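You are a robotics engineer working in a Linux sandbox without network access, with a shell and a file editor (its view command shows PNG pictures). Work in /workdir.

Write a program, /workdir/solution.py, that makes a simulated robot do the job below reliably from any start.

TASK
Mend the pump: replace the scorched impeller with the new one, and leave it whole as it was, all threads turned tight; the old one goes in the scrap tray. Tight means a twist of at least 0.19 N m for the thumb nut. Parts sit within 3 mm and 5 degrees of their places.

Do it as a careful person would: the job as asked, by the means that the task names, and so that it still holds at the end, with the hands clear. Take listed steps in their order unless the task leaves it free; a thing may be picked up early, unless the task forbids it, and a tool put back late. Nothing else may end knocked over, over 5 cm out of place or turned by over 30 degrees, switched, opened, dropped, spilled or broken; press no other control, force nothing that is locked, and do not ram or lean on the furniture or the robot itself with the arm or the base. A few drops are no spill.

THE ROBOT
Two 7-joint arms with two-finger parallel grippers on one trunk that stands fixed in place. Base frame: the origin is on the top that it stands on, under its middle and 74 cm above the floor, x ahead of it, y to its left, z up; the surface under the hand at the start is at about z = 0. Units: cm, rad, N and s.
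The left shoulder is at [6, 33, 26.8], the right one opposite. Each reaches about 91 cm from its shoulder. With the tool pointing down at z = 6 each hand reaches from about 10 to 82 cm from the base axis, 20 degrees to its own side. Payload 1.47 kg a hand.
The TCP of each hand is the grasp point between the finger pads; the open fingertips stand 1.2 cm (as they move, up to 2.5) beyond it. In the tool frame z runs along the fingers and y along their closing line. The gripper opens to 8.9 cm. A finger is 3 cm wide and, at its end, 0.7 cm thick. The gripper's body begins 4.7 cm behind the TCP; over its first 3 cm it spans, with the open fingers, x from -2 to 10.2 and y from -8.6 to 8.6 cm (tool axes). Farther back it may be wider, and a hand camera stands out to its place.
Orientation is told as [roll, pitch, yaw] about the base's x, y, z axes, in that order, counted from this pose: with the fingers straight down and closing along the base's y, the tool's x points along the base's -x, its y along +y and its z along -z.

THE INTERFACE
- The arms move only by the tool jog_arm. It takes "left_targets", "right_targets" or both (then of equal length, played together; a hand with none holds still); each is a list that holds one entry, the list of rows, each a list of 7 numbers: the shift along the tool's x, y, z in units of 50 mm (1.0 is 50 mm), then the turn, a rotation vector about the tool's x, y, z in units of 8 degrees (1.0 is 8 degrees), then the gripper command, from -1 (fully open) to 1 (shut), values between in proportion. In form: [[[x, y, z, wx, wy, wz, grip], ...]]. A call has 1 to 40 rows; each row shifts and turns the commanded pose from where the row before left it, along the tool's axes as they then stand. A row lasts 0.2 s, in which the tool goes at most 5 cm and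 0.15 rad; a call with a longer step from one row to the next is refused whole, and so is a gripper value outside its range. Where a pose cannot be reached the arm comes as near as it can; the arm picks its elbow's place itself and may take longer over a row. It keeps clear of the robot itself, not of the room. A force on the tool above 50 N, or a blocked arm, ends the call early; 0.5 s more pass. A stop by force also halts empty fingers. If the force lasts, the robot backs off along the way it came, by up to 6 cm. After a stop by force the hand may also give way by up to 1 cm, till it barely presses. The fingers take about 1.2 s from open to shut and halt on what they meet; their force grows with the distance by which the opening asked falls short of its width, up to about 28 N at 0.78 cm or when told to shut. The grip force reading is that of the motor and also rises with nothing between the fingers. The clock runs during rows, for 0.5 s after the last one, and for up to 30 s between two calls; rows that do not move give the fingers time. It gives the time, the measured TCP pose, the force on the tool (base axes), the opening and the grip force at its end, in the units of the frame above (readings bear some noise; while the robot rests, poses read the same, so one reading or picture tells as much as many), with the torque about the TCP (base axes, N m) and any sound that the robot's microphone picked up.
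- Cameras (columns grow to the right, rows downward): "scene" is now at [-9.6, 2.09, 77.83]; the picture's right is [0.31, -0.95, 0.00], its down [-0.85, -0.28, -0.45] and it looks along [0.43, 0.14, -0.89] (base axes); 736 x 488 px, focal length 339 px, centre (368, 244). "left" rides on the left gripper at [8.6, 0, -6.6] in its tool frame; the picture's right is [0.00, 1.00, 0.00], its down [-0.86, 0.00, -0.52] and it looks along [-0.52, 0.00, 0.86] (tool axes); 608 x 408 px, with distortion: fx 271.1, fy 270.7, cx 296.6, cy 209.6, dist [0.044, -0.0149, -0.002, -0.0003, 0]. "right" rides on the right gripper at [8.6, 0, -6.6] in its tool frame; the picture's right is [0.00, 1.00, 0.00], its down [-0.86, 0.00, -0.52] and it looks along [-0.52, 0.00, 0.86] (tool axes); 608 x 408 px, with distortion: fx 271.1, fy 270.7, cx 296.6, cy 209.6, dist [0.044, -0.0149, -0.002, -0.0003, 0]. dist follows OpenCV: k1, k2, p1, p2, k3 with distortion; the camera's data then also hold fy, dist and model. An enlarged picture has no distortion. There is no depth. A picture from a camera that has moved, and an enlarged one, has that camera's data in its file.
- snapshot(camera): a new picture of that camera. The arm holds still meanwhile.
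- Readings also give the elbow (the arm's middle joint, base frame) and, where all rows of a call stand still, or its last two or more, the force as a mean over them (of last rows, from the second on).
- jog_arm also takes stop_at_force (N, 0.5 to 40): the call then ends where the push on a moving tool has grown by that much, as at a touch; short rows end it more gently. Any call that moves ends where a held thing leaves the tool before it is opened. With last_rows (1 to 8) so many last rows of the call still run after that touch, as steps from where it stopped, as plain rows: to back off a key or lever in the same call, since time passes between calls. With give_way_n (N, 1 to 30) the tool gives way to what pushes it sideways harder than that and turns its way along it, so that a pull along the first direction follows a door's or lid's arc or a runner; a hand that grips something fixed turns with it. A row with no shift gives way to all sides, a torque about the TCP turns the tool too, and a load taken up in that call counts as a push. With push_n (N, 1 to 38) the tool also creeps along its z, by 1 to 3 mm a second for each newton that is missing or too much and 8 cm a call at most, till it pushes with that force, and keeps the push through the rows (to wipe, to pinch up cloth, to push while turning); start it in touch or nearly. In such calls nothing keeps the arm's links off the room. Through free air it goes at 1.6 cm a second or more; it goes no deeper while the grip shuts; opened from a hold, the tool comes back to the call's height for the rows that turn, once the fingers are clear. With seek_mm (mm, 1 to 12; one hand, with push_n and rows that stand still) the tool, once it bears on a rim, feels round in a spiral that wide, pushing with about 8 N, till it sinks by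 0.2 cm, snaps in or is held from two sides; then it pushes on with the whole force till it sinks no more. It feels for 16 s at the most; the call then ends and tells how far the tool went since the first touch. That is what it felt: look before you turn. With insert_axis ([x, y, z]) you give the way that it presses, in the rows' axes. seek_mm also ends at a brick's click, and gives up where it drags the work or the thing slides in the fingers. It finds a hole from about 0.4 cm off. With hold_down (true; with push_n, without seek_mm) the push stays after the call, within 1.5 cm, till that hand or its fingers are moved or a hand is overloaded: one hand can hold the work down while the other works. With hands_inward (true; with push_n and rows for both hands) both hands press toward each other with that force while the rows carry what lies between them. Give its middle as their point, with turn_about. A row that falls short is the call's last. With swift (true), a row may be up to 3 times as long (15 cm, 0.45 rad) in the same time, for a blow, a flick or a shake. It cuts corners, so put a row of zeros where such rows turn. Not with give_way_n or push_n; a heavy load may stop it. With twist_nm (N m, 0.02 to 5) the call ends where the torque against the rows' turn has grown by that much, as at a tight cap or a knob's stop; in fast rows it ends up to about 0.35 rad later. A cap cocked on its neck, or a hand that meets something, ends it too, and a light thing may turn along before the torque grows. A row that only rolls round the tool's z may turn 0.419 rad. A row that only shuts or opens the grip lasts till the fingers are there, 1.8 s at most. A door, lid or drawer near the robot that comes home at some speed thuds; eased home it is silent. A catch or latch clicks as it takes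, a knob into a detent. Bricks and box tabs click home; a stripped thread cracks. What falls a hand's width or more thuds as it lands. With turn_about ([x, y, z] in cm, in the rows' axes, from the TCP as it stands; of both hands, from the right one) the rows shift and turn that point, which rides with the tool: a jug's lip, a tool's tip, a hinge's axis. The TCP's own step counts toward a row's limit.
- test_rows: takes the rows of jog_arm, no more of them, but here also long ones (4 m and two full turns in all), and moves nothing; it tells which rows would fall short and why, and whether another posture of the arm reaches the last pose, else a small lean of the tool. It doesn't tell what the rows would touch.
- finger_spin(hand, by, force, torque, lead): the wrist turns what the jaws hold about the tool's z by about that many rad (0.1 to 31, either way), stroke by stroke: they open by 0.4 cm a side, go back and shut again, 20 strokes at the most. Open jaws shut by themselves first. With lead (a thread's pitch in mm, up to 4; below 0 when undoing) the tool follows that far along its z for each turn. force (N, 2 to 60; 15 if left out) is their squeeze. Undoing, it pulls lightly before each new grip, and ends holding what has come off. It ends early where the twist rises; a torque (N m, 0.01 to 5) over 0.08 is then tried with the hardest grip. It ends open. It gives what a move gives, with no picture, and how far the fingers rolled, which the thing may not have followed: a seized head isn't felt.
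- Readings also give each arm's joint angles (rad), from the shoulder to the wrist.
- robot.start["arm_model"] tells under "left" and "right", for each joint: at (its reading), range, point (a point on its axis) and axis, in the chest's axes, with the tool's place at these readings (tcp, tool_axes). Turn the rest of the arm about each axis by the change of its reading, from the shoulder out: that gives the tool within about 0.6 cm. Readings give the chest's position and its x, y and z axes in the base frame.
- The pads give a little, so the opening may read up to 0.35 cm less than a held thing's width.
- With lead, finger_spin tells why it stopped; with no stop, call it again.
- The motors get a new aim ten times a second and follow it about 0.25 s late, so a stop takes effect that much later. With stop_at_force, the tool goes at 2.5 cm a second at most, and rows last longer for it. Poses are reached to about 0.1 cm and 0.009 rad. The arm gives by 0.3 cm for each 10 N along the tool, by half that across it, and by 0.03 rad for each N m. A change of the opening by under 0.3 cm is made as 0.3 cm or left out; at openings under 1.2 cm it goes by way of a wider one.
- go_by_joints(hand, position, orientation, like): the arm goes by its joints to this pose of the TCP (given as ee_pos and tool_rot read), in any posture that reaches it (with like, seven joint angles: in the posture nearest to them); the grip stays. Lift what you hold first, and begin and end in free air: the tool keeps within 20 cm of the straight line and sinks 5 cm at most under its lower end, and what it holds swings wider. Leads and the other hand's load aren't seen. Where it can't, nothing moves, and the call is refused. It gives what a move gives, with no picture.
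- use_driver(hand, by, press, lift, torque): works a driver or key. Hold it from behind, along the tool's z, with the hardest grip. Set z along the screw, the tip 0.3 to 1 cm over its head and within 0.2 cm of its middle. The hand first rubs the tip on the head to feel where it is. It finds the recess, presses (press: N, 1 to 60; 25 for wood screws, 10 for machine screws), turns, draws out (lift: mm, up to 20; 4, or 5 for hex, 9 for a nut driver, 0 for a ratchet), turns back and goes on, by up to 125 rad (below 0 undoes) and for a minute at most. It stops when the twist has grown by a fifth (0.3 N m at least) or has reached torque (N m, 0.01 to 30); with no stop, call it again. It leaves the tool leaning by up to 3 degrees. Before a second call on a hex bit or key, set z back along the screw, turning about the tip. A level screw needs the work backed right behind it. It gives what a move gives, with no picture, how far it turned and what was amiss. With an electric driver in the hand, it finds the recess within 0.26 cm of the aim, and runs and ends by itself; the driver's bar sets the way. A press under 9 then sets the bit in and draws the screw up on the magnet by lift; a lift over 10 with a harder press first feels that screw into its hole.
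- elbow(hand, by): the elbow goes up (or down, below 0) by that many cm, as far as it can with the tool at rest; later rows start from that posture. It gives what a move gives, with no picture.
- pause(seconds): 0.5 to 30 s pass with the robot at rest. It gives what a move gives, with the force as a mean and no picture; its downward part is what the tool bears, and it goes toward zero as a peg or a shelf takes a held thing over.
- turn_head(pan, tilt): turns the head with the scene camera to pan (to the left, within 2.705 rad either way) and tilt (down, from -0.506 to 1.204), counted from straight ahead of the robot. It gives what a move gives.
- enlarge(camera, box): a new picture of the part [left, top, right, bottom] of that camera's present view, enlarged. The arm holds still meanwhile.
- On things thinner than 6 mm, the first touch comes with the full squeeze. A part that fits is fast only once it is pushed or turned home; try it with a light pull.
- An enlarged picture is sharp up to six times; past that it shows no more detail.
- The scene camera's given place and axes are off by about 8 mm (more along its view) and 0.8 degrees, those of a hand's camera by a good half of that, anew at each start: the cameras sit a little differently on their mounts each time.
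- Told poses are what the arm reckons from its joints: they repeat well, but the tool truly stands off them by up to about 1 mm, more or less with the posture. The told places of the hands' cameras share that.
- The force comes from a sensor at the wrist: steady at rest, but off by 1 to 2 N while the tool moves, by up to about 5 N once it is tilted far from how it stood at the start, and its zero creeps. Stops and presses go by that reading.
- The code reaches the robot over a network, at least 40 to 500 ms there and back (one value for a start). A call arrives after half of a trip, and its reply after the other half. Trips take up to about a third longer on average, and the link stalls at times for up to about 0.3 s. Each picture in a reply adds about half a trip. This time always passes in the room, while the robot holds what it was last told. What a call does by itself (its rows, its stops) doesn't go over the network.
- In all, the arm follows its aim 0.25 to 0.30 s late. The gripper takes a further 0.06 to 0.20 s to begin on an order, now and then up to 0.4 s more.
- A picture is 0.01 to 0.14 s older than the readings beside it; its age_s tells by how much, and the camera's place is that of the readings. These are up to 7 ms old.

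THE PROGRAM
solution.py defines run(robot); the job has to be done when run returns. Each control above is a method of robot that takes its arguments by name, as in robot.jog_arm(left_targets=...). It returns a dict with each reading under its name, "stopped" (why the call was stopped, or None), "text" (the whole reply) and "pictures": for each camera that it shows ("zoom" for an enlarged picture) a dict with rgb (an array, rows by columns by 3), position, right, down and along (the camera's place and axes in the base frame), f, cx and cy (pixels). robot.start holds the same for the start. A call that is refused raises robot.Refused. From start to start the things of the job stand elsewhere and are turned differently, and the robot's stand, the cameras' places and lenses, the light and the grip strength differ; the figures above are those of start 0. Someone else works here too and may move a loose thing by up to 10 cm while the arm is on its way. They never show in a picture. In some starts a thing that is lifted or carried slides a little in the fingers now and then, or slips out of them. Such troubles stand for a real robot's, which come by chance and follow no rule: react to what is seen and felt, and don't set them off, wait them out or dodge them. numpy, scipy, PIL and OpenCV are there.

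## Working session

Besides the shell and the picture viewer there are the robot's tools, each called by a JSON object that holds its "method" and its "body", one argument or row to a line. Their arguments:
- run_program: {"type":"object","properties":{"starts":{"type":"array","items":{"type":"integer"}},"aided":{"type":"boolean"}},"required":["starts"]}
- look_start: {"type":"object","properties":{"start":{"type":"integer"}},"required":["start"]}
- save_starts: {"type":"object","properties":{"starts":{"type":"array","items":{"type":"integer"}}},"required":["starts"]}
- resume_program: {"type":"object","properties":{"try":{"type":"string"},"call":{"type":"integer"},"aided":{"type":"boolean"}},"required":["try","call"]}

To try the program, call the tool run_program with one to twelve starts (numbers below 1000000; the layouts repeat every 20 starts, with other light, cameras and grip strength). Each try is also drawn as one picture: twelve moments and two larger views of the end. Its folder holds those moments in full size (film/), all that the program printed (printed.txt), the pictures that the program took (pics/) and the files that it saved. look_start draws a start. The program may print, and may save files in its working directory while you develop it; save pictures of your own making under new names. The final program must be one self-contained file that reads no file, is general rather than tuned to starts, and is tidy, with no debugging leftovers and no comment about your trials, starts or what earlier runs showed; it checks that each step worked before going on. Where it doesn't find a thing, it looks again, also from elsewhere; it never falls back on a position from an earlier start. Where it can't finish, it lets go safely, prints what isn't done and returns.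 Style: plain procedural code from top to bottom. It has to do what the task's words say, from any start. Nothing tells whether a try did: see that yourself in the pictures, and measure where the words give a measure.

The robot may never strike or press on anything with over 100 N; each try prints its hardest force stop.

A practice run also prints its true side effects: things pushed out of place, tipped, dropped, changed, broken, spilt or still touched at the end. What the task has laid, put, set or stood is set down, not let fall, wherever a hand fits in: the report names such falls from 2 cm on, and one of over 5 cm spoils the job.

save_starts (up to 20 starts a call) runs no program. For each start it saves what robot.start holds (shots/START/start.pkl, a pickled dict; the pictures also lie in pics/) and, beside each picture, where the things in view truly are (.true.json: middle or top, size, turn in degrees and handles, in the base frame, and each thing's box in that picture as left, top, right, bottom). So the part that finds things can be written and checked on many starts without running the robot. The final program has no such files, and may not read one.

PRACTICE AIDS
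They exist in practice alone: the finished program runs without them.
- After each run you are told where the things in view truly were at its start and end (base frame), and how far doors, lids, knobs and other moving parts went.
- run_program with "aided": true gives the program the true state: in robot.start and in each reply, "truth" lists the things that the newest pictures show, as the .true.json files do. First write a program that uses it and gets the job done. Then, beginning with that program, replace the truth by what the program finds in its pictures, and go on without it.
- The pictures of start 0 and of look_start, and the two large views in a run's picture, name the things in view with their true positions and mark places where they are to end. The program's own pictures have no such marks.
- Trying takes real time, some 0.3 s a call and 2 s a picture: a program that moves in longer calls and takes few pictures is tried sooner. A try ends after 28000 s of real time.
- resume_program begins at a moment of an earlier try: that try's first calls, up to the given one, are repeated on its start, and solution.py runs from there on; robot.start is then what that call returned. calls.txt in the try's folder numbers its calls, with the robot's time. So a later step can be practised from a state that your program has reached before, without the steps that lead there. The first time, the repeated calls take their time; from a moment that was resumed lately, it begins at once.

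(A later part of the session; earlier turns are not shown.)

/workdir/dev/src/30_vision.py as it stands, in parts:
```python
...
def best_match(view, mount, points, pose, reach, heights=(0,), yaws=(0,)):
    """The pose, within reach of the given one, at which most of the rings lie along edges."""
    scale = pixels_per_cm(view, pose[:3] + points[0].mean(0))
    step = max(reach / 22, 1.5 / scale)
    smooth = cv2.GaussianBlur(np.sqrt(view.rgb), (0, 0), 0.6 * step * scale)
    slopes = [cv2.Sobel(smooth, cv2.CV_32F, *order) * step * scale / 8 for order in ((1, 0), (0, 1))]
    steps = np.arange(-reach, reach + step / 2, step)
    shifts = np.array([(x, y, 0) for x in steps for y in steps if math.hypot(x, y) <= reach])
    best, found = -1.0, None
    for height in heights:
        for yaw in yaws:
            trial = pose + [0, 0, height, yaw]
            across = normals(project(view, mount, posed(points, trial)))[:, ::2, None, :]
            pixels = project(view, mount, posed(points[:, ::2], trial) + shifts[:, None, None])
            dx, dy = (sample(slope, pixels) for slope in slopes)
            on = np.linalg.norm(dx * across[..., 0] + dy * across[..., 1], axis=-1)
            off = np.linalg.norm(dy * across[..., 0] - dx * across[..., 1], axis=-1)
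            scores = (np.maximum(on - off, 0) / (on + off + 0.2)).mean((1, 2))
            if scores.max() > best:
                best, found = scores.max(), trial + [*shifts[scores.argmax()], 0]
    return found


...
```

```bash
cd /workdir; cat dev/src/50_parts.py dev/src/60_pump.py dev/src/70_run.py
```

```text
# ---------------------------------------------------------------- finding, taking and setting down

def outline_of(job, part):
    studs = [nut.home - job.pump.place for nut in job.nuts] if part is job.cover else ()
    return part_points(part.kind, studs)


def sight(job, hand, part, base, reach):
    """Looks for the part standing within reach of base. Gives its pose, or None."""
    kind, points = part.kind, outline_of(job, part)
    view = look(job, hand, base + [0, 0, kind.height * 0.7], 2 * (kind.reach + reach) + 2)
    keyed = part is job.cover
    pose = best_match(view, job.mount[hand], points[:len(kind.rings)], np.array([*base, part.yaw]), reach)
    if keyed:
        pose = best_match(view, job.mount[hand], points[-3:], pose, 0.1, yaws=np.arange(-58, 58.1, 1.0))
    pose, share = fit_pose(job, view, points, pose, [0.5, 0.5, 0, 3 * keyed])
    colour = colour_share(job, view, kind.colour, pose[:3] + [0, 0, kind.height], kind.radius * 0.7)
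    trace("sight", part.name, pose, share, colour)
    return pose if share > 0.4 and (keyed or colour > 0.25) else None


def likely_places(job, part):
    if part.place is not None:
        yield part.place
    for view in views_around(job):
        others = obstacles(job, part)
        places = [place for place in spot_part(job, view, part.kind)
                  if all(apart(place, middle) > 0.8 * radius for middle, radius, _ in others)]
        yield from places[:2]


def approach(job, part, base, wanted):
    """A hand, yaw and lean to take a part off the bench, if possible with the wanted hand upright."""
    other = "left" if wanted == "right" else "right"
    for hand, leans in ((wanted, (0, 12, 24)), (other, (0, 12, 24))):
        if polar(job, hand, base)[0] > 80:
            continue
        make_way_for(job, hand)
        job.opening[hand] = part.kind.opening + (2 if hand == "left" else 0)
        for lean in leans:
            stations = [(base, part, 0)]
            if part is job.cover and hand == "right" and not lean:
                stations.append((part.home, job.pump, -part.yaw))
            yaw = choose_yaw(job, hand, part.kind, stations, lean)
            if yaw is not None:
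                return hand, yaw, lean
    return None


def locate(job, part, wanted):
    """Brings a hand close over a part on the bench and notes its exact place. Gives that hand."""
    for guess in likely_places(job, part):
        way = approach(job, part, guess, wanted)
        if way is None:
            continue
        hand, yaw, lean = way
        travel(job, hand, at_height(guess, TRAVEL_HEIGHT), yaw)
        if hand not in job.wood:
            survey(job, hand)
        pose = sight(job, hand, part, guess, 2.5)
        if pose is None:
            continue
        part.place, part.yaw = pose[:3], pose[3]
        if apart(pose[:3], guess) > 0.5:
            hand, yaw, lean = approach(job, part, part.place, wanted) or way
        axes = tool_axes(yaw, lean)
        travel(job, hand, grasp_place(part.kind, part.place, axes) + [0, 0, 6], yaw, lean)
        pose = sight(job, hand, part, part.place, 1.2)
        if pose is not None:
            part.place, part.yaw = pose[:3], pose[3]
            return hand
    raise Unfinished(f"the {part.name} was not found where a hand can reach it")


def holds(job, hand, part):
    return abs(job.now[hand + "_width"] - part.kind.width) < 0.6 and job.now[hand + "_finger_force"] > 8


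def close_on(job, hand, part):
    """Goes down round the part and grips it; notes how it sits in the hand."""
    axes = job.aim[hand][1]
    place = grasp_place(part.kind, part.place, axes)
    if not move(job, hand, place, step=1, stop_at_force=5):
        set_fingers(job, hand, 0)
    if not holds(job, hand, part):
        let_go(job, hand, part)
        return False
    place, axes = measured_pose(job, hand)
    part.offset = axes.T @ (part.place - place) * [1, 0, 1]
    part.turn = part.yaw - tool_angles(axes)[0]
    job.held = hand, part
    return True


def let_go(job, hand, part):
    """Opens the fingers and lifts them clear of the part."""
    set_fingers(job, hand, part.kind.opening)
    move(job, hand, job.aim[hand][0] + [0, 0, 6], step=2)
    job.held = None


def still_holds(job, hand, part):
    """If the part has slipped out, it is next sought on the bench under the hand."""
    if holds(job, hand, part):
        return True
    print(f"The {part.name} has slipped out of the hand.")
    part.where, part.place = "bench", at_height(job.aim[hand][0], 0)
    let_go(job, hand, part)
    return False


def take_from_bench(job, part, wanted):
    """Ends with the part in the wanted hand, held upright; one that lies awkwardly is moved first."""
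    for _ in range(8):
        hand = locate(job, part, wanted)
        if not close_on(job, hand, part):
            continue
        move(job, hand, job.aim[hand][0] + [0, 0, 3], step=1.5)
        if not still_holds(job, hand, part):
            continue
        if hand == wanted and abs(tool_angles(job.aim[hand][1])[1]) < 3:
            return
        set_aside(job, hand, part, {hand, wanted})
    raise Unfinished(f"the {part.name} could not be picked up")


def set_down(job, hand, part, base, yaw, lean):
    """Lowers the held part till it touches, and lets go. False if it slipped or met something."""
    place = base - tool_axes(yaw, lean) @ part.offset
    travel(job, hand, place + [0, 0, 6], yaw, lean)
    if not still_holds(job, hand, part):
        return False
    blocked = move(job, hand, place + [0, 0, 1.3], step=1, stop_at_force=5)
    if not still_holds(job, hand, part):
        return False
    if blocked:
        move(job, hand, place + [0, 0, 8])
        return False
    move(job, hand, place - [0, 0, 0.6], step=0.1, stop_at_force=2)
    part.where, part.place, part.yaw = "bench", base, wrap(yaw + part.turn)
    let_go(job, hand, part)
    return True


def set_aside(job, hand, part, hands):
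    """Sets the held part on a free spot that these hands can reach, and sees that it is there."""
    lean = tool_angles(job.aim[hand][1])[1]
    for spot in free_spots(job, part, hands):
        yaw = choose_yaw(job, hand, part.kind, [(spot, part, 0)], lean)
        if yaw is not None and set_down(job, hand, part, spot, yaw, lean):
            pose = sight(job, hand, part, spot, 1.2)
            if pose is not None:
                part.place, part.yaw = pose[:3], pose[3]
                return
        if job.held is None:
            locate(job, part, hand)
            return
    raise Unfinished(f"there is no room to set the {part.name} down")


# ---------------------------------------------------------------- work on the pump

def find_pump(job):
    """Finds the pump, then measures it and the right hand's camera from several sides."""
    rest(job, "left")
    for view in views_around(job):
        found = spot_pump(job, view)
        if found is None:
            continue
        make_way_for(job, "right")
        travel(job, "right", at_height(found[0], 33), -90, height=33)
        close = spot_pump(job, survey(job, "right"))
        if close is None:
            continue
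        middle, views = close[0], []
        for shift, yaw in (([0, 0, 27], -90), ([0, -6.5, 20], -90), ([5, 0, 19], -90),
                           ([0, 0, 18.5], -170), ([0, 0, 18.5], -255)):
            travel(job, "right", middle + shift, yaw, height=18.5)
            views.append(look(job, "right", middle + [0, 0, 12], 20 if shift[2] > 25 else 14))
        values, share = fit_pump(job, views, *close)
        trace("pump", values, share)
        if share > 0.5:
            break
    else:
        raise Unfinished("the pump was not found")
    job.mount["right"] = values[:6]
    job.pump.place = at_height(values[6:8], 0)
    if view.camera == "scene":
        job.mount["scene"][:3] += view.axes.T @ (job.pump.place - found[0])
    for part in job.parts:
        part.home = at_height(job.pump.place, part.kind.seat)
    for nut, angle in zip(job.nuts, values[8:]):
        nut.home = nut.home + STUD_RADIUS * heading(angle)
    for part in job.parts:
        part.place = part.home if part.where == "pump" else None
    for view in views:
        add_to_map(job, view)
    view = survey(job, "scene")
    job.tray.place, job.tray.yaw = spot_tray(job, view) or (None, 0)
    job.new.place = next(iter(spot_part(job, view, job.new.kind)), None)
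    add_to_map(job, view)


def hover_over_home(job, part, yaw=None):
    if yaw is None:
        yaw = choose_yaw(job, "right", part.kind, [(part.home, job.pump, 0)])
    if yaw is None or travel(job, "right", part.home + [0, 0, part.kind.grasp + 6], yaw, height=20):
        raise Unfinished(f"the {part.name}'s place on the pump is out of reach")


def is_home(job, part):
    """Seen at a slant from over its place, a part that sits too high seems shifted."""
    part.yaw = 0.0
    pose = sight(job, "right", part, part.home, 0.8)
    return pose is not None and apart(pose[:3], part.home) < 0.2 and abs(pose[3]) < 4


def lift_off(job, part):
    """Draws the held part up off its shaft or studs."""
    top = at_height(job.aim["right"][0], part.kind.rim + part.kind.grasp + 1.2)
    for _ in range(3):
        if not move(job, "right", top, step=0.4, stop_at_force=12):
            return True
        ease_sideways(job)
    return False


def force(job):
    return np.array(job.now["right_wrist_force"], float)


def ease_sideways(job):
    """Shifts the hand by as much as the side force bends the arm."""
    move(job, "right", job.aim["right"][0] + np.clip(0.015 * at_height(force(job), 0), -0.15, 0.15))


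def take_from_pump(job, part):
    make_way_for(job, "right")
    job.opening["right"] = part.kind.opening
    for _ in range(5):
        hover_over_home(job, part)
        if not is_home(job, part):
            break
        part.where, part.place = "pump", part.home
        if close_on(job, "right", part):
            if not lift_off(job, part):
                raise Unfinished(f"the {part.name} is stuck in the pump")
            part.where = "bench"
            if still_holds(job, "right", part):
                return
    if part.where == "pump":
        raise Unfinished(f"the {part.name} could not be taken off the pump")
    take_from_bench(job, part, "right")


def remove(job, part):
    take_from_pump(job, part)
    set_aside(job, "right", part, ["right"])


def measure_hold(job, part):
    """Sees how far the part has slid down in the fingers, and how the cover is turned in them."""
    place, axes = measured_pose(job, "right")
    yaw = tool_angles(axes)[0]
    base, points = place + axes @ part.offset, outline_of(job, part)
    view = look(job, "right", base + [0, 0, part.kind.height * 0.6], 2 * part.kind.reach + 3)
    pose = best_match(view, job.mount["right"], points, np.array([*base, yaw + part.turn]), 0.01,
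                      heights=np.arange(-1.2, 0.41, 0.04))
    keyed = part is job.cover
    pose, share = fit_pose(job, view, points, pose, [0.05 * keyed, 0.05 * keyed, 0.3, 3 * keyed])
    trace("hold", part.name, axes.T @ (pose[:3] - base), wrap(pose[3] - yaw - part.turn), share)
    if share > 0.3:
        part.offset, part.turn = axes.T @ (pose[:3] - place), pose[3] - yaw
    return share > 0.3


def held_base(job, part):
    place, axes = measured_pose(job, "right")
    return place + axes @ part.offset


def aim_held(job, part, base, axes):
    """Brings the held part's underside to base, correcting by the measured pose."""
    move(job, "right", base - axes @ part.offset, axes, step=0.5)
    for _ in range(2):
        error = at_height(base - held_base(job, part), 0)
        if np.linalg.norm(error) > 0.035:
            move(job, "right", job.aim["right"][0] + error)


def slide_on(job, part, yaw, depth):
    """Lowers the held part over its shaft or studs down to that height, feeling for the way in."""
    kind = part.kind
    travel(job, "right", at_height(part.home, kind.rim + kind.grasp + 3), yaw, height=20.5)
    if not still_holds(job, "right", part) or not measure_hold(job, part):
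        return False
    axes = tool_axes(-part.turn if part is job.cover else yaw)
    for x, y in FEEL_AROUND:
        aim_held(job, part, at_height(part.home, kind.rim + 0.4) + axes @ [x, y, 0], axes)
        for _ in range(4):
            drop = held_base(job, part)[2] - depth + 0.4
            move(job, "right", job.aim["right"][0] - [0, 0, drop], step=0.1, stop_at_force=3)
            height = held_base(job, part)[2]
            trace("slide", part.name, (x, y), held_base(job, part) - part.home, height - depth, force(job))
            if height < depth + 0.25:
                return True
            if height > kind.rim - 0.5 or not holds(job, "right", part):
                break
            ease_sideways(job)
        if not still_holds(job, "right", part):
            return False
    move(job, "right", job.aim["right"][0] + [0, 0, kind.rim + 2 - height], step=0.5)
    return False


def refit(job, part):
    """Puts the new impeller, the bush or the cover into its place on the pump."""
    for _ in range(5):
        take_from_bench(job, part, "right")
        if part is job.cover:
            yaw = -part.turn
        else:
            yaw = choose_yaw(job, "right", part.kind, [(part.home, job.pump, 0)])
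        if yaw is not None and slide_on(job, part, yaw, part.kind.seat):
            let_go(job, "right", part)
        elif job.held:
            set_aside(job, "right", part, ["right"])
            continue
        hover_over_home(job, part, yaw)
        if is_home(job, part):
            part.where, part.place = "pump", part.home
            return
    raise Unfinished(f"the {part.name} would not go into its place")


# ---------------------------------------------------------------- the thumb nuts

def stroke_range(job, nut):
    """The least yaw and the width of the widest arc through which the hand can turn this nut."""
    if nut.arc is None:
        job.opening["right"] = job.opening["right"] and nut.kind.opening
        place = nut.home + [0, 0, nut.kind.grasp]
        first = polar(job, "right", place)[1] - 180 - MAX_SWING
        yaws = [yaw for yaw in first + np.arange(0, 2 * MAX_SWING + 1, 20)
                if clearance(job, place, tool_axes(yaw), nut.kind.opening, job.pump) > -1
                and can_reach(job, "right", route(job, "right", place, yaw))]
        arc = max(np.split(yaws, np.flatnonzero(np.diff(yaws) > 21) + 1), key=len)
        if len(arc) < 4:
            raise Unfinished(f"the hand has no room to turn the {nut.name}")
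        nut.arc = arc[0], arc[-1] - arc[0]
        trace("arc", nut.name, nut.arc)
    return nut.arc


def regrip(job, nut, back, height):
    """Lets go of the nut, rolls back by that angle and grips again at that height."""
    job.opening["right"] = nut.kind.opening
    place, axes = job.aim["right"]
    upright = at_height(nut.home, height), tool_axes(tool_angles(axes)[0])
    jog(job, "right", still_rows(job, "right", 1) + rows_through(job, "right", [upright]) + roll_rows(job, "right", back))
    unloaded = force(job)[2], job.now["right_torque"][2]
    set_fingers(job, "right", 0)
    if not holds(job, "right", nut):
        raise Unfinished(f"the {nut.name} is not between the fingers")
    return unloaded


def is_on_thread(job, unloaded):
    """Tries the held nut with a light pull."""
    place, axes = job.aim["right"]
    pull = rows_through(job, "right", [(place + [0, 0, 0.45], axes)], step=0.25)
    jog(job, "right", pull + still_rows(job, "right", 2))
    trace("pull", force(job), unloaded)
    if force(job)[2] - unloaded > -3.5:
        return False
    move(job, "right", place)
    return True


def undo_nut(job, nut):
    make_way_for(job, "right")
    job.opening["right"] = nut.kind.opening
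    least, width = stroke_range(job, nut)
    hover_over_home(job, nut, least)
    unloaded = force(job)[2]
    if not close_on(job, "right", nut):
        raise Unfinished(f"the {nut.name} could not be gripped")
    for turned in np.arange(width, 14 * 360, width):
        jog(job, "right", roll_rows(job, "right", -width))
        if not is_on_thread(job, unloaded) and lift_off(job, nut):
            break
        rise = min(THREAD_PITCH * turned / 360, THREAD_START - nut.kind.seat)
        back = present_swing(job, "right") - swing_at(job, "right", nut.home, least)
        unloaded = regrip(job, nut, back, nut.kind.seat + nut.kind.grasp + rise)[0]
    else:
        raise Unfinished(f"the {nut.name} does not come off")
    trace("undone", nut.name, turned / 360)
    nut.where, nut.offset = "bench", np.array([0, 0, nut.kind.grasp])
    if still_holds(job, "right", nut):
        set_aside(job, "right", nut, ["right"])
    else:
        locate(job, nut, "right")


def run_nut_down(job, nut):
    """Starts the nut on its stud and turns it till it bears on the cover."""
    least, width = stroke_range(job, nut)
    for _ in range(5):
        take_from_bench(job, nut, "right")
        if slide_on(job, nut, least + width, THREAD_START):
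            break
        if job.held:
            set_aside(job, "right", nut, ["right"])
    else:
        raise Unfinished(f"the {nut.name} would not go onto its stud")
    nut.where, nut.place = "pump", nut.home
    move(job, "right", job.aim["right"][0] - [0, 0, 0.1])
    for turned in np.arange(width, 12 * 360, width):
        if jog(job, "right", roll_rows(job, "right", width), twist_nm=0.08):
            break
        rise = max(THREAD_START - nut.kind.seat - THREAD_PITCH * turned / 360, 0)
        regrip(job, nut, -width, nut.kind.seat + nut.kind.grasp + rise)
        trace("run", force(job), job.now["right_torque"])
    trace("run down", nut.name, turned / 360, job.now["stopped"])
    let_go(job, "right", nut)
    if not is_home(job, nut):
        raise Unfinished(f"the {nut.name} did not run down onto the cover")


def tighten_nut(job, nut):
    """Turns the nut in small steps till the wrist feels that it is tight."""
    least, width = stroke_range(job, nut)
    job.opening["right"] = nut.kind.opening
    for _ in range(4):
        hover_over_home(job, nut, least + width)
        unloaded, twists = job.now["right_torque"][2], [0.0, 0.0]
        if close_on(job, "right", nut):
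            while twists[-1] < TIGHT and len(twists) < min(width, 100) / 3:
                jog(job, "right", roll_rows(job, "right", 3) + still_rows(job, "right", 1))
                twists.append(job.now["right_torque"][2] - unloaded)
            let_go(job, "right", nut)
        trace("twists", np.array(twists))
        if twists[-1] >= TIGHT or sorted(twists)[-2] >= TIGHT_ENOUGH:
            print(f"The {nut.name} is tight at {max(twists):.2f} N m.")
            return
    raise Unfinished(f"the {nut.name} does not get tight")


# ---------------------------------------------------------------- the scrap tray

def find_tray(job):
    for view in views_around(job):
        found = spot_tray(job, view)
        if found is not None:
            job.tray.place, job.tray.yaw = found
            add_to_map(job, view)
            return
    raise Unfinished("the scrap tray was not found")


def way_into_tray(job, hand):
    """A place on the tray's floor, with a yaw and a lean, that this hand can reach; or None."""
    corners = [job.tray.place + 2.2 * heading(job.tray.yaw + turn) for turn in (45, 135, 225, 315)]
    handiest = min(corners, key=lambda corner: abs(polar(job, hand, corner)[0] - 45))
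    for base, lean in ((job.tray.place, 0), (handiest, 0), (handiest, 15)):
        base = at_height(base, TRAY_FLOOR)
        yaw = choose_yaw(job, hand, job.old.kind, [(base, job.tray, 0)], lean)
        if yaw is not None:
            return base, yaw, lean
    return None


def scrap(job, part):
    """Lays the old impeller in the tray; what the right hand can't reach, the left one takes over."""
    if job.tray.place is None:
        find_tray(job)
    take_from_pump(job, part)
    for _ in range(6):
        if job.held is None:
            take_from_bench(job, part, "right" if polar(job, "right", job.tray.place)[0] < 60 else "left")
        hand = job.held[0]
        way = way_into_tray(job, hand)
        if way is None:
            set_aside(job, hand, part, HANDS)
            take_from_bench(job, part, "left" if hand == "right" else "right")
            continue
        base, yaw, lean = way
        travel(job, hand, at_height(base, TRAVEL_HEIGHT), yaw, lean)
        view = survey(job, hand)
        trace("tray", hand, way, colour_share(job, view, "gold", base, 2.5))
        if colour_share(job, view, "gold", base, 2.5) < 0.8:
            find_tray(job)
            make_way_for(job, hand)
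        elif still_holds(job, hand, part):
            set_down(job, hand, part, base, yaw, lean)
        if job.held is None and lies_in_tray(job, hand, part):
            part.where = "tray"
            return
    raise Unfinished("the old impeller could not be laid in the tray")


def lies_in_tray(job, hand, part):
    move(job, hand, at_height(job.aim[hand][0], TRAVEL_HEIGHT))
    view = survey(job, hand)
    tray, places = spot_tray(job, view), spot_part(job, view, part.kind, ground="gold")
    trace("in tray", tray, places)
    return any(apart(place, (tray or [job.tray.place])[0]) < 5.5 for place in places)


# ---------------------------------------------------------------- the job

def new_part(name, kind, where):
    """where: pump, bench or tray. offset and turn tell how a held part sits in the hand."""
    return SimpleNamespace(name=name, kind=KINDS[kind], where=where, place=None, yaw=0.0,
                           home=None, offset=None, turn=0.0, arc=None)


def new_job(robot):
    job = SimpleNamespace(
        robot=robot, now=dict(robot.start), held=None, wood={}, room=None,
        bare=np.zeros(BENCH.shape[:2], bool), mount={camera: np.zeros(6) for camera in (*HANDS, "scene")},
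        pump=SimpleNamespace(place=None, kind=SimpleNamespace(reach=PUMP_RADIUS, height=PUMP_HEIGHT)),
        tray=SimpleNamespace(place=None, yaw=0.0, kind=SimpleNamespace(reach=TRAY_RADIUS, height=TRAY_HEIGHT)),
        nuts=[new_part(f"{order} thumb nut", "nut", "pump") for order in ("first", "second", "third")],
        cover=new_part("cover", "cover", "pump"), bush=new_part("thrust bush", "bush", "pump"),
        old=new_part("old impeller", "old impeller", "pump"), new=new_part("new impeller", "new impeller", "bench"))
    job.parts = [*job.nuts, job.cover, job.bush, job.old, job.new]
    models = robot.start["arm_model"]
    job.first_pose = {hand: measured_pose(job, hand) for hand in HANDS}
    job.first_view = {camera: make_view(camera, picture) for camera, picture in robot.start["pictures"].items()}
    job.aim = dict(job.first_pose)
    job.opening = {hand: FULL_OPENING for hand in HANDS}
    job.shoulder = {hand: np.array(models[hand]["point"][0][:2], float) for hand in HANDS}
    job.wrist_sense = {hand: np.sign(models[hand]["axis"][6][2]) for hand in HANDS}
    return job


def check_pump(job):
    for part in (job.cover, *job.nuts):
        hover_over_home(job, part)
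        if not is_home(job, part):
            raise Unfinished(f"the {part.name} does not sit in its place")


def clear_hands(job):
    """Sets down what a hand still holds and moves both arms away."""
    try:
        if job.held:
            hand, part = job.held
            if part.where == "bench" and holds(job, hand, part):
                set_aside(job, hand, part, [hand])
            else:
                let_go(job, hand, part)
        for hand in HANDS:
            rest(job, hand)
    except (Unfinished, job.robot.Refused) as trouble:
        print(f"The hands could not be cleared: {trouble}.")


def list_steps(job):
    return [("find the pump", find_pump),
            *[(f"undo the {nut.name}", undo_nut, nut) for nut in job.nuts],
            *[(f"take off the {part.name}", remove, part) for part in (job.cover, job.bush)],
            ("lay the old impeller in the scrap tray", scrap, job.old),
            *[(f"fit the {part.name}", refit, part) for part in (job.new, job.bush, job.cover)],
            *[(f"run the {nut.name} down", run_nut_down, nut) for nut in job.nuts],
            *[(f"tighten the {nut.name}", tighten_nut, nut) for nut in job.nuts],
            ("check the closed pump", check_pump)]


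def run(robot):
    job = new_job(robot)
    steps = list_steps(job)
    for index, (_, step, *parts) in enumerate(steps):
        try:
            step(job, *parts)
        except (Unfinished, robot.Refused) as trouble:
            print(f"Stopped: {trouble}. Not done: " + "; ".join(name for name, *_ in steps[index:]) + ".")
            break
    else:
        print("The pump is mended and the old impeller lies in the scrap tray.")
    clear_hands(job)
```

```bash
cd /workdir; cat dev/tail.py dev/mkdev.sh dev/resume.sh dev/offl.py dev/mont.py
```

```text
# ---- development only
import zlib, base64, builtins, pickle, re, traceback
np.set_printoptions(precision=2, suppress=True, linewidth=250)
_J = {}
def trace(*a):
    job = _J.get('job')
    with open('log.txt', 'a') as f:
        builtins.print(f"[{_J.get('n',0)} {job.now['time']:.0f}s]" if job else '', *[round(x, 2) if isinstance(x, float) else x for x in a], file=f)
def print(*a):
    trace('PRINT', *a)
    if not re.search('is tight at', a[0]): builtins.print(*[str(x)[:160] for x in a])
_call = call
def call(job, control, **k):
    _J['n'] = _J.get('n', 0) + 1
    r = _call(job, control, **k)
    if r.get('stopped') and not re.search('by as much as was asked|torque grew', r['stopped']): trace('STOP', r['stopped'][:200])
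    for l in r.get('text', '').split('\n'):
        if re.search('sound|thud|crack|click|heard|short', l): trace('TEXT', l[:200])
    return r
_can = can_reach
def can_reach(*a):
    _J['t'] = _J.get('t', 0) + 1; _J['n'] = _J.get('n', 0) + 1
    return _can(*a)
_new_job = new_job
def new_job(robot):
    if 'RESUME' in globals():
        d = pickle.loads(zlib.decompress(base64.b64decode(RESUME[1]))); _J['n'] = d.pop('n')
        _J['job'] = SimpleNamespace(robot=robot, **d)
    else: _J['job'] = _new_job(robot)
    return _J['job']
_list = list_steps
def list_steps(job):
    def w(i, name, f):
        def g(job, *p):
            trace('=====', i, name, 'tests', _J.get('t', 0))
            d = {k: v for k, v in vars(job).items() if k != 'robot'}
            d['now'] = {k: v for k, v in job.now.items() if k != 'pictures'}; d['n'] = _J.get('n', 0)
            d['first_view'] = {c: SimpleNamespace(**{**vars(v), 'rgb': np.zeros(v.rgb.shape[:2], bool)}) for c, v in job.first_view.items()}
            open(f'state{i}.pkl', 'wb').write(zlib.compress(pickle.dumps(d)))
            try: return f(job, *p)
            except (Unfinished, job.robot.Refused): raise
            except Exception: trace(traceback.format_exc()); raise
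        return g
    return [(n, w(i, n, f), *p) for i, (n, f, *p) in enumerate(_list(job))][RESUME[0] if 'RESUME' in globals() else 0:globals().get('UNTIL', 99)]
_look = look
def look(*a):
    v = _look(*a); _J['pic'] = _J['n']; return v
#!/bin/sh
cd /workdir; cat dev/src/*.py dev/tail.py $1 > solution.py; python -c "import solution" && wc -l solution.py
#!/bin/sh
# resume.sh rundir step [until]
cd /workdir; python - "$@" <<'P' > /tmp/res.py
import sys,base64,zlib,pickle
b=open(f'/workdir/runs/{sys.argv[1]}/state{sys.argv[2]}.pkl','rb').read()
print(f'RESUME=({sys.argv[2]},{base64.b64encode(b)!r})')
if len(sys.argv)>3: print('UNTIL='+sys.argv[3])
print('resume at call',pickle.loads(zlib.decompress(b))['n'],file=sys.stderr)
P
dev/mkdev.sh /tmp/res.py
import sys,glob,json,types,pickle,time,numpy as np,cv2
src=''.join(open(f).read() for f in sorted(glob.glob('/workdir/dev/src/*.py')))
exec(compile(src,'main','exec'))
def ld(f,camera):
    d=json.load(open(f[:-4]+'.json')); d['rgb']=cv2.imread(f)[:,:,::-1].copy(); v=make_view(camera,d); v.file=f; return v
def newjob(): return SimpleNamespace(mount={c:np.zeros(6) for c in ('scene','left','right')},wood={})
def truths(s):
    T={}
    for f in glob.glob(f'/workdir/shots/{s%20}/**/*.true.json',recursive=True):
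        j=json.load(open(f))
        for t in (j if isinstance(j,list) else j.get('things',j.get('truth',[]))): T[t['name']]=t
    return T
def draw(v,px,col=(0,255,0),im=None):
    im=v.rgb.astype(np.uint8).copy() if im is None else im
    for u,w in px.reshape(-1,2):
        if abs(u)<5000 and abs(w)<5000: cv2.circle(im,(int(round(u*16)),int(round(w*16))),10,col,-1,cv2.LINE_AA,4)
    return im
def sheet(ims,cols,out='/tmp/a.png',sc=1):
    ims=[cv2.resize(i,(int(608*sc),int(410*sc)),interpolation=cv2.INTER_AREA) for i in ims]
    while len(ims)%cols: ims.append(np.zeros_like(ims[0]))
    cv2.imwrite(out,np.vstack([np.hstack(ims[i:i+cols]) for i in range(0,len(ims),cols)])[:,:,::-1])
import zlib
def state(run,i):
    d=glob.glob(f'/workdir/runs/{run}*')[0]; return SimpleNamespace(**pickle.loads(zlib.decompress(open(f'{d}/state{i}.pkl','rb').read())))
def pic(run,n,camera='right'): return ld(glob.glob(f'/workdir/runs/{run}*/pics/{n:03d}_zoom.png')[0],camera)
def trace(*a): print(*a)
np.set_printoptions(precision=2,suppress=True,linewidth=200)
import sys,cv2,numpy as np,glob
out=sys.argv[1]; cols=int(sys.argv[2]); sc=float(sys.argv[3])
fs=[f for a in sys.argv[4:] for f in sorted(glob.glob(a))]
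ims=[]
for f in fs:
    im=cv2.imread(f); im=cv2.resize(im,(int(608*sc),int(408*sc)),interpolation=cv2.INTER_AREA)
    cv2.putText(im,f.split('/')[-1][:-4],(3,14),0,0.45,(0,255,255),1); ims.append(im)
while len(ims)%cols: ims.append(np.zeros_like(ims[0]))
cv2.imwrite(out,np.vstack([np.hstack(ims[i:i+cols]) for i in range(0,len(ims),cols)]))
```

```bash
cd /workdir; python - <<'P'
import re
p='dev/src/30_vision.py'; s=open(p).read()
s=s.replace("    steps = np.arange(-reach, reach + step / 2, step)\n","    steps = step * np.arange(-int(reach / step), int(reach / step) + 1)\n")
open(p,'w').write(s)
p='dev/src/60_pump.py'; s=open(p).read()
s=s.replace("np.array([*base, yaw + part.turn]), 0.01,","np.array([*base, yaw + part.turn]), 0,")
open(p,'w').write(s)
P
dev/resume.sh 021_start124 7 10; ls runs/021_start124; tail -5 runs/021_start124/calls.txt
```

```text
1214 solution.py
calls.txt
film
film.png
log.txt
pics
printed.txt
solution.py
state6.pkl
state7.pkl
296 484.8 s jog_arm
297 485.8 s jog_arm
298 485.9 s test_rows
299 488.5 s jog_arm
300 488.6 s enlargeresume at call 286
```

{"method": "resume_program", "body": {
  "try": "021_start124",
  "call": 286
}}

```text
start 124: the program ran to its end; ended at 570 s after 65 calls; force stops 0; side effects: none; picture: runs/022_start124/film.png
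truly, at the start (base frame, cm): new impeller middle [23.8, 3.8, 1.8], turned 110.0 degrees; pump cover middle [24.6, 22.5, 11.4], turned -90.0 degrees; thumb nut middle [28.7, 23.0, 11.3], turned -90.0 degrees; thumb nut middle [21.3, 27.7, 11.3], turned -90.0 degrees; thumb nut middle [20.5, 18.7, 11.3], turned -90.0 degrees; pump leaflet middle [48.8, 25.9, 13.3], turned -84.0 degrees; scrap tray middle [22.1, 46.8, 1.3], turned -115.0 degrees; copper elbow middle [41.5, 70.0, 1.4], turned 130.0 degrees; tool box lid middle [60.4, -26.0, 16.7], turned to -0.0 degrees (shut 0.0, open 105.0); masking tape middle [61.0, 62.0, 1.3], turned -65.0 degrees
truly, at the end (base frame, cm): thrust bush middle [23.5, 22.9, 10.8], turned -137.0 degrees; pump cover middle [24.6, 22.5, 11.4], turned -90.0 degrees; thumb nut middle [9.1, 18.2, 1.7], turned 1.0 degrees; thumb nut middle [31.7, 9.9, 1.7], turned -108.0 degrees; thumb nut middle [16.3, 9.5, 1.7], turned -17.0 degrees; scorched impeller middle [21.5, 47.1, 2.2], turned 66.0 degrees; scrap top [22.1, 46.8, 0.4], turned -115.0 degrees; tool box lid middle [60.4, -26.0, 16.7], turned to -0.0 degrees (shut 0.0, open 105.0); chiller plate middle [30.5, -31.4, 1.5], turned 0.0 degrees; chiller plate middle [30.5, -39.6, 1.5], turned 0.0 degrees; plate rest middle [30.5, -43.7, 0.6], turned -90.0 degrees; tool box middle [60.5, -26.0, 6.2], turned -88.0 degrees
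truly, parts that move: tool box lid turns from 0 (shut) to 105 (open) degrees: -0 at the start, -0 to -0 on the way, -0 at the end
The pump is mended and the old impeller lies in the scrap tray.
```

```bash
cd /workdir; cat runs/022_start124/log.txt; ls runs/022_start124/pics
```

```text
[286 464s] ===== 7 fit the new impeller tests 0
[291 478s] sight new impeller [23.85  3.74  0.   -0.  ] 0.92 1.0
[294 480s] sight new impeller [23.79  3.72  0.   -0.  ] 0.88 0.97
[300 489s] hold new impeller [ 0.   -0.    0.08] -0.0 0.53
[304 505s] slide new impeller (0, 0) [-0.05  0.04 -0.  ] -0.0 [0.1 0.5 0.2]
[308 508s] sight new impeller [23.42 22.94  6.55  0.  ] 0.81 0.92
[308 508s] ===== 8 fit the thrust bush tests 3
[311 511s] sight thrust bush [ 10.75  11.93  -0.   -33.83] 0.9 0.86
[313 513s] sight thrust bush [ 10.66  11.91  -0.   -33.83] 0.96 0.93
[319 521s] hold thrust bush [-0.    0.   -0.05] -0.0 0.53
[323 527s] slide thrust bush (0, 0) [-0.08  0.03  1.16] 1.16 [-1.5  3.8 -1.6]
[327 535s] slide thrust bush (0.12, 0) [-0.11  0.    0.06] 0.06 [-0.1  0.4  0.5]
[331 539s] sight thrust bush [23.54 22.89 10.28 -0.  ] 0.64 0.72
[331 539s] ===== 9 fit the cover tests 5
[335 542s] sight cover [ 36.6   -5.26  -0.   -30.  ] 0.93 0.58
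[337 544s] sight cover [ 36.55  -5.28  -0.   -30.16] 0.9 0.4
[342 553s] hold cover [-0.02 -0.08  0.04] -0.28 0.74
[346 562s] slide cover (0, 0) [ 0.03 -0.03 -0.  ] -0.0 [-0.1  0.2 -2.2]
[350 565s] sight cover [23.55 22.89  9.   -0.15] 0.73 0.58
[350 565s] PRINT The pump is mended and the old impeller lies in the scrap tray.
330_zoom.json
330_zoom.png
335_zoom.json
335_zoom.png
338_zoom.json
338_zoom.png
345_zoom.json
345_zoom.png
353_zoom.json
353_zoom.png
357_zoom.json
357_zoom.png
359_zoom.json
359_zoom.png
365_zoom.json
365_zoom.png
378_zoom.json
378_zoom.png
382_zoom.json
382_zoom.png
384_zoom.json
384_zoom.png
389_zoom.json
389_zoom.png
398_zoom.json
398_zoom.png
```

View /workdir/runs/022_start124/film.png

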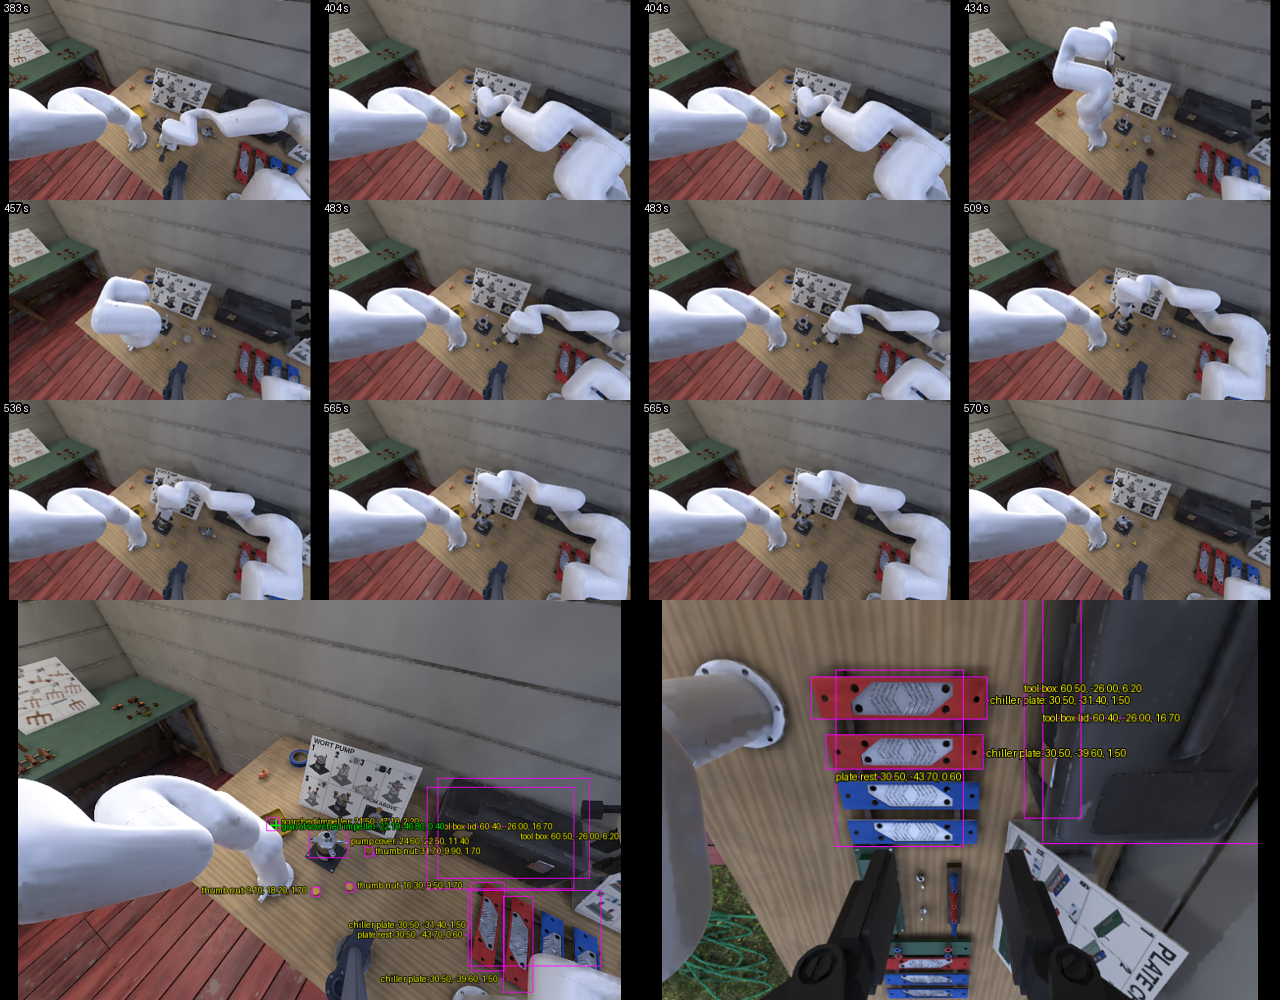

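```bash
cd /workdir; dev/resume.sh 022_start124 9; python dev/mont.py /tmp/a.png 4 0.6 'runs/022_start124/pics/*.png'
```

```text
1213 solution.pyresume at call 331
```

View /tmp/a.png

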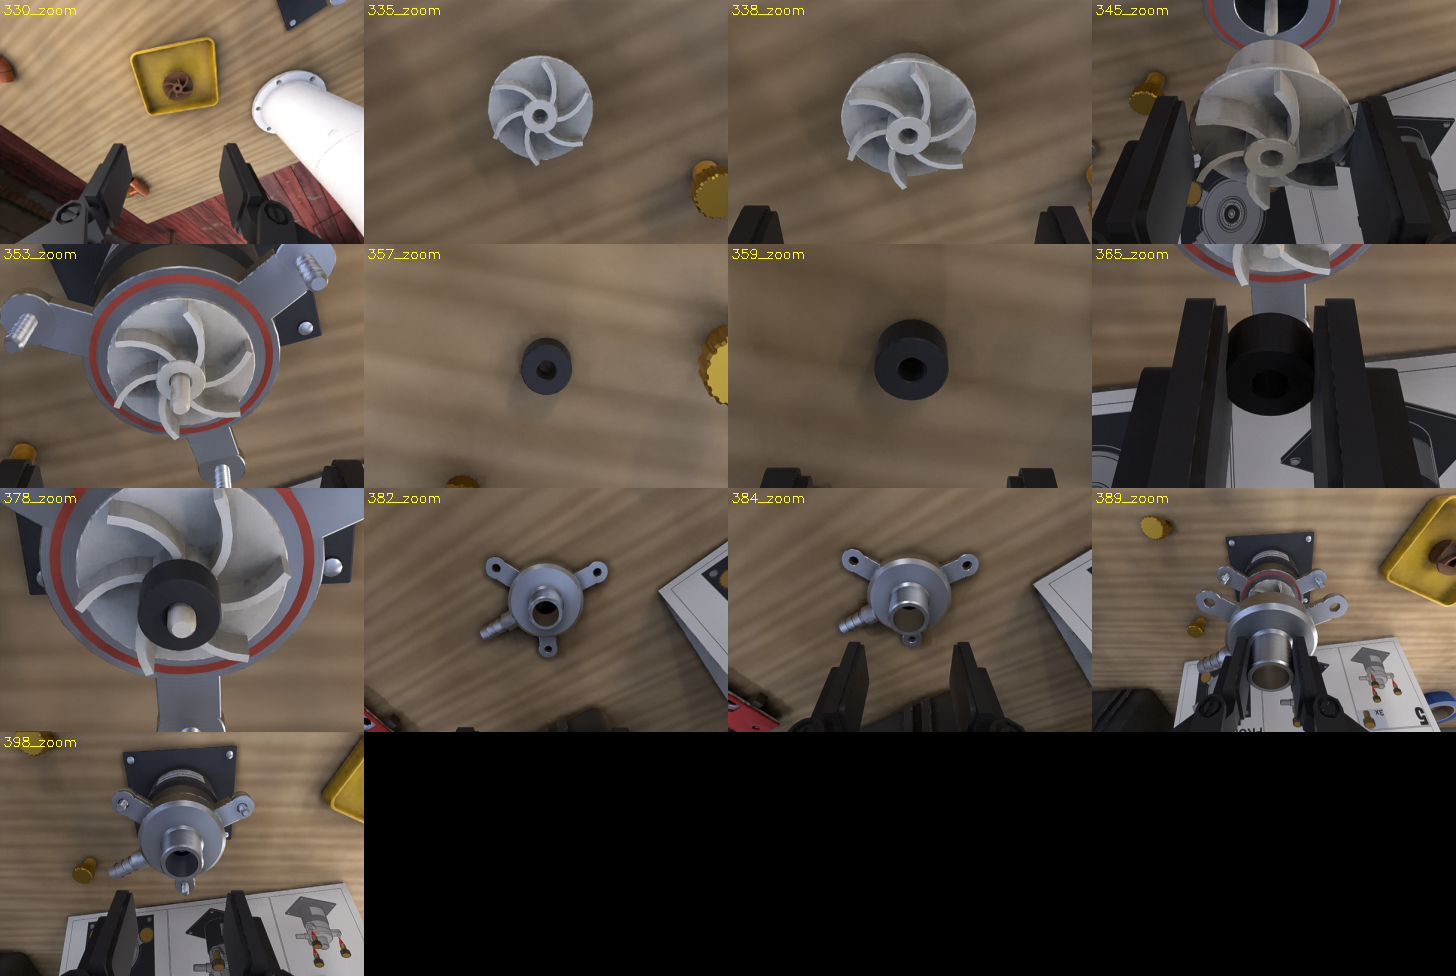

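{"method": "resume_program", "body": {
  "try": "022_start124",
  "call": 331
}}

```text
start 124: the program ran to its end; ended at 774 s after 143 calls; force stops 0; side effects: none; picture: runs/023_start124/film.png
truly, at the start (base frame, cm): new impeller middle [23.8, 3.8, 1.8], turned 110.0 degrees; pump cover middle [24.6, 22.5, 11.4], turned -90.0 degrees; thumb nut middle [28.7, 23.0, 11.3], turned -90.0 degrees; thumb nut middle [21.3, 27.7, 11.3], turned -90.0 degrees; thumb nut middle [20.5, 18.7, 11.3], turned -90.0 degrees; pump leaflet middle [48.8, 25.9, 13.3], turned -84.0 degrees; scrap tray middle [22.1, 46.8, 1.3], turned -115.0 degrees; copper elbow middle [41.5, 70.0, 1.4], turned 130.0 degrees; tool box lid middle [60.4, -26.0, 16.7], turned to -0.0 degrees (shut 0.0, open 105.0); masking tape middle [61.0, 62.0, 1.3], turned -65.0 degrees
truly, at the end (base frame, cm): pump cover middle [24.6, 22.6, 11.4], turned -91.0 degrees; thumb nut middle [9.1, 18.2, 1.7], turned 1.0 degrees; thumb nut middle [21.3, 27.7, 11.3], turned -39.0 degrees; thumb nut middle [20.5, 18.7, 11.8], turned -45.0 degrees; scorched impeller middle [21.5, 47.1, 2.2], turned 66.0 degrees; scrap top [22.1, 46.8, 0.4], turned -115.0 degrees; tool box lid middle [60.4, -26.0, 16.7], turned to -0.0 degrees (shut 0.0, open 105.0); chiller plate middle [30.5, -31.4, 1.5], turned 0.0 degrees; chiller plate middle [30.5, -39.6, 1.5], turned 0.0 degrees; plate rest middle [30.5, -43.7, 0.6], turned -90.0 degrees; tool box middle [60.5, -26.0, 6.2], turned -88.0 degrees
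truly, parts that move: tool box lid turns from 0 (shut) to 105 (open) degrees: -0 at the start, -0 to -0 on the way, -0 at the end
Stopped: the second thumb nut did not run down onto the cover. Not done: run the second thumb nut down; run the third thumb nut down; tighten the first thumb nu
```

```bash
cd /workdir; cat runs/023_start124/log.txt; ls runs/023_start124/pics; python dev/mont.py /tmp/a.png 4 0.6 'runs/023_start124/pics/*.png'
```

```text
[331 539s] ===== 9 fit the cover tests 0
[335 542s] sight cover [ 36.61  -5.25  -0.   -29.98] 0.92 0.6
[337 544s] sight cover [ 36.59  -5.28  -0.   -30.19] 0.89 0.42
[342 553s] hold cover [ 0.06 -0.09  0.03] 0.13 0.75
[346 563s] slide cover (0, 0) [-0.05 -0.02 -0.01] -0.01 [ 0.1  0.1 -2.4]
[350 567s] sight cover [23.54 22.96  9.   -0.59] 0.74 0.6
[350 567s] ===== 10 run the first thumb nut down tests 2
[353 571s] sight first thumb nut [ 31.73   9.83  -0.   158.  ] 0.77 1.0
[355 573s] sight first thumb nut [ 31.75   9.93  -0.   158.  ] 0.71 1.0
[360 582s] hold first thumb nut [-0.    0.   -0.05] 0.0 0.75
[364 588s] slide first thumb nut (0, 0) [-0.04  0.04  0.67] 0.07 [-0.1 -0.1 -0.1]
[368 598s] run [-2.  -3.9  0.8] [-0.09, 0.08, 0.01]
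[371 606s] run [-2.8 -3.9  1.1] [-0.09, 0.12, -0.03]
[374 616s] run [-2.6 -6.   1.4] [-0.13, 0.16, 0.01]
[377 625s] run [-2.5 -4.1  1.2] [-0.08, 0.11, 0.01]
[380 633s] run [-2.4 -4.1  1.3] [-0.1, 0.1, 0.01]
[383 641s] run [-2.2 -4.   1. ] [-0.13, 0.13, 0.01]
[386 650s] run [-3.1 -4.3  1. ] [-0.13, 0.12, 0.01]
[389 658s] run [-2.4 -4.5  1. ] [-0.12, 0.14, 0.02]
[392 666s] run [-2.4 -4.7  1.5] [-0.13, 0.15, 0.0]
[393 669s] run down first thumb nut 6.11 stopped in row 10 (right hand): the torque grew by the amount asked; the commanded pose is now the measured one
[396 671s] sight first thumb nut [21.38 27.74  9.6  -0.  ] 0.77 1.0
[396 671s] ===== 11 run the second thumb nut down tests 3
[399 680s] sight second thumb nut [ 16.37   9.39   0.   -47.98] 0.79 1.0
[401 682s] sight second thumb nut [ 16.37   9.41   0.   -47.98] 0.71 1.0
[406 690s] hold second thumb nut [ 0.    0.   -0.31] -0.0 0.33
[410 696s] slide second thumb nut (0, 0) [-0.05  0.03  0.92] 0.32 [0.4 0.3 0.3]
[414 701s] slide second thumb nut (0.12, 0) [-0.08 -0.02  0.94] 0.34 [0.5 0.8 0.6]
[418 705s] slide second thumb nut (-0.12, 0) [0.12 0.13 1.54] 0.94 [0.  0.1 0.5]
[421 709s] slide second thumb nut (0, 0.12) [-0.07 -0.04  0.98] 0.38 [ 1.1 -1.2  0.5]
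[424 712s] slide second thumb nut (0, -0.12) [-0.08 -0.01  0.97] 0.37 [-1.7  4.3 -3.3]
[427 717s] slide second thumb nut (0.24, 0) [-0.12 -0.06  1.04] 0.44 [1.4 3.1 0.7]
[431 720s] slide second thumb nut (-0.24, 0) [0.13 0.13 1.59] 0.99 [-0.3 -0.4  0.4]
[434 724s] slide second thumb nut (0.14, 0.14) [-0.13  0.01  1.46] 0.86 [ 0.7  0.6 -0.8]
[438 727s] slide second thumb nut (-0.14, -0.14) [0.2  0.1  1.61] 1.01 [0.  0.3 0.4]
[442 731s] slide second thumb nut (0.14, -0.14) [ 0.02 -0.11  1.55] 0.95 [-1.1  2.6  0.6]
[446 735s] slide second thumb nut (-0.14, 0.14) [-0.01  0.31  1.61] 1.01 [0.  0.5 0.4]
[455 747s] sight second thumb nut [ 16.26   9.43   0.   -47.32] 0.67 1.0
[458 749s] sight second thumb nut [ 16.21   9.4   -0.   -47.32] 0.77 1.0
[460 751s] sight second thumb nut [ 16.21   9.35   0.   -47.32] 0.65 1.0
[465 758s] hold second thumb nut [-0.   -0.    0.06] 0.0 0.73
[468 764s] slide second thumb nut (0, 0) [-0.07 -0.01  0.55] -0.05 [-0.2 -0.2  0.4]
[470 766s] run down second thumb nut 0.89 stopped in row 3 (right hand): the torque grew by the amount asked; the commanded pose is now the measured one
[473 769s] sight second thumb nut [21.   18.76  9.6  -0.  ] 0.5 1.0
[473 769s] PRINT Stopped: the second thumb nut did not run down onto the cover. Not done: run the second thumb nut down; run the third thumb nut down; tighten the first thumb nut; tighten the second thumb nut; tighten the third thumb nut; check the closed pump.
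379_zoom.json
379_zoom.png
383_zoom.json
383_zoom.png
385_zoom.json
385_zoom.png
391_zoom.json
391_zoom.png
399_zoom.json
399_zoom.png
402_zoom.json
402_zoom.png
404_zoom.json
404_zoom.png
410_zoom.json
410_zoom.png
448_zoom.json
448_zoom.png
452_zoom.json
452_zoom.png
454_zoom.json
454_zoom.png
459_zoom.json
459_zoom.png
502_zoom.json
502_zoom.png
509_zoom.json
509_zoom.png
512_zoom.json
512_zoom.png
514_zoom.json
514_zoom.png
520_zoom.json
520_zoom.png
528_zoom.json
528_zoom.png
```

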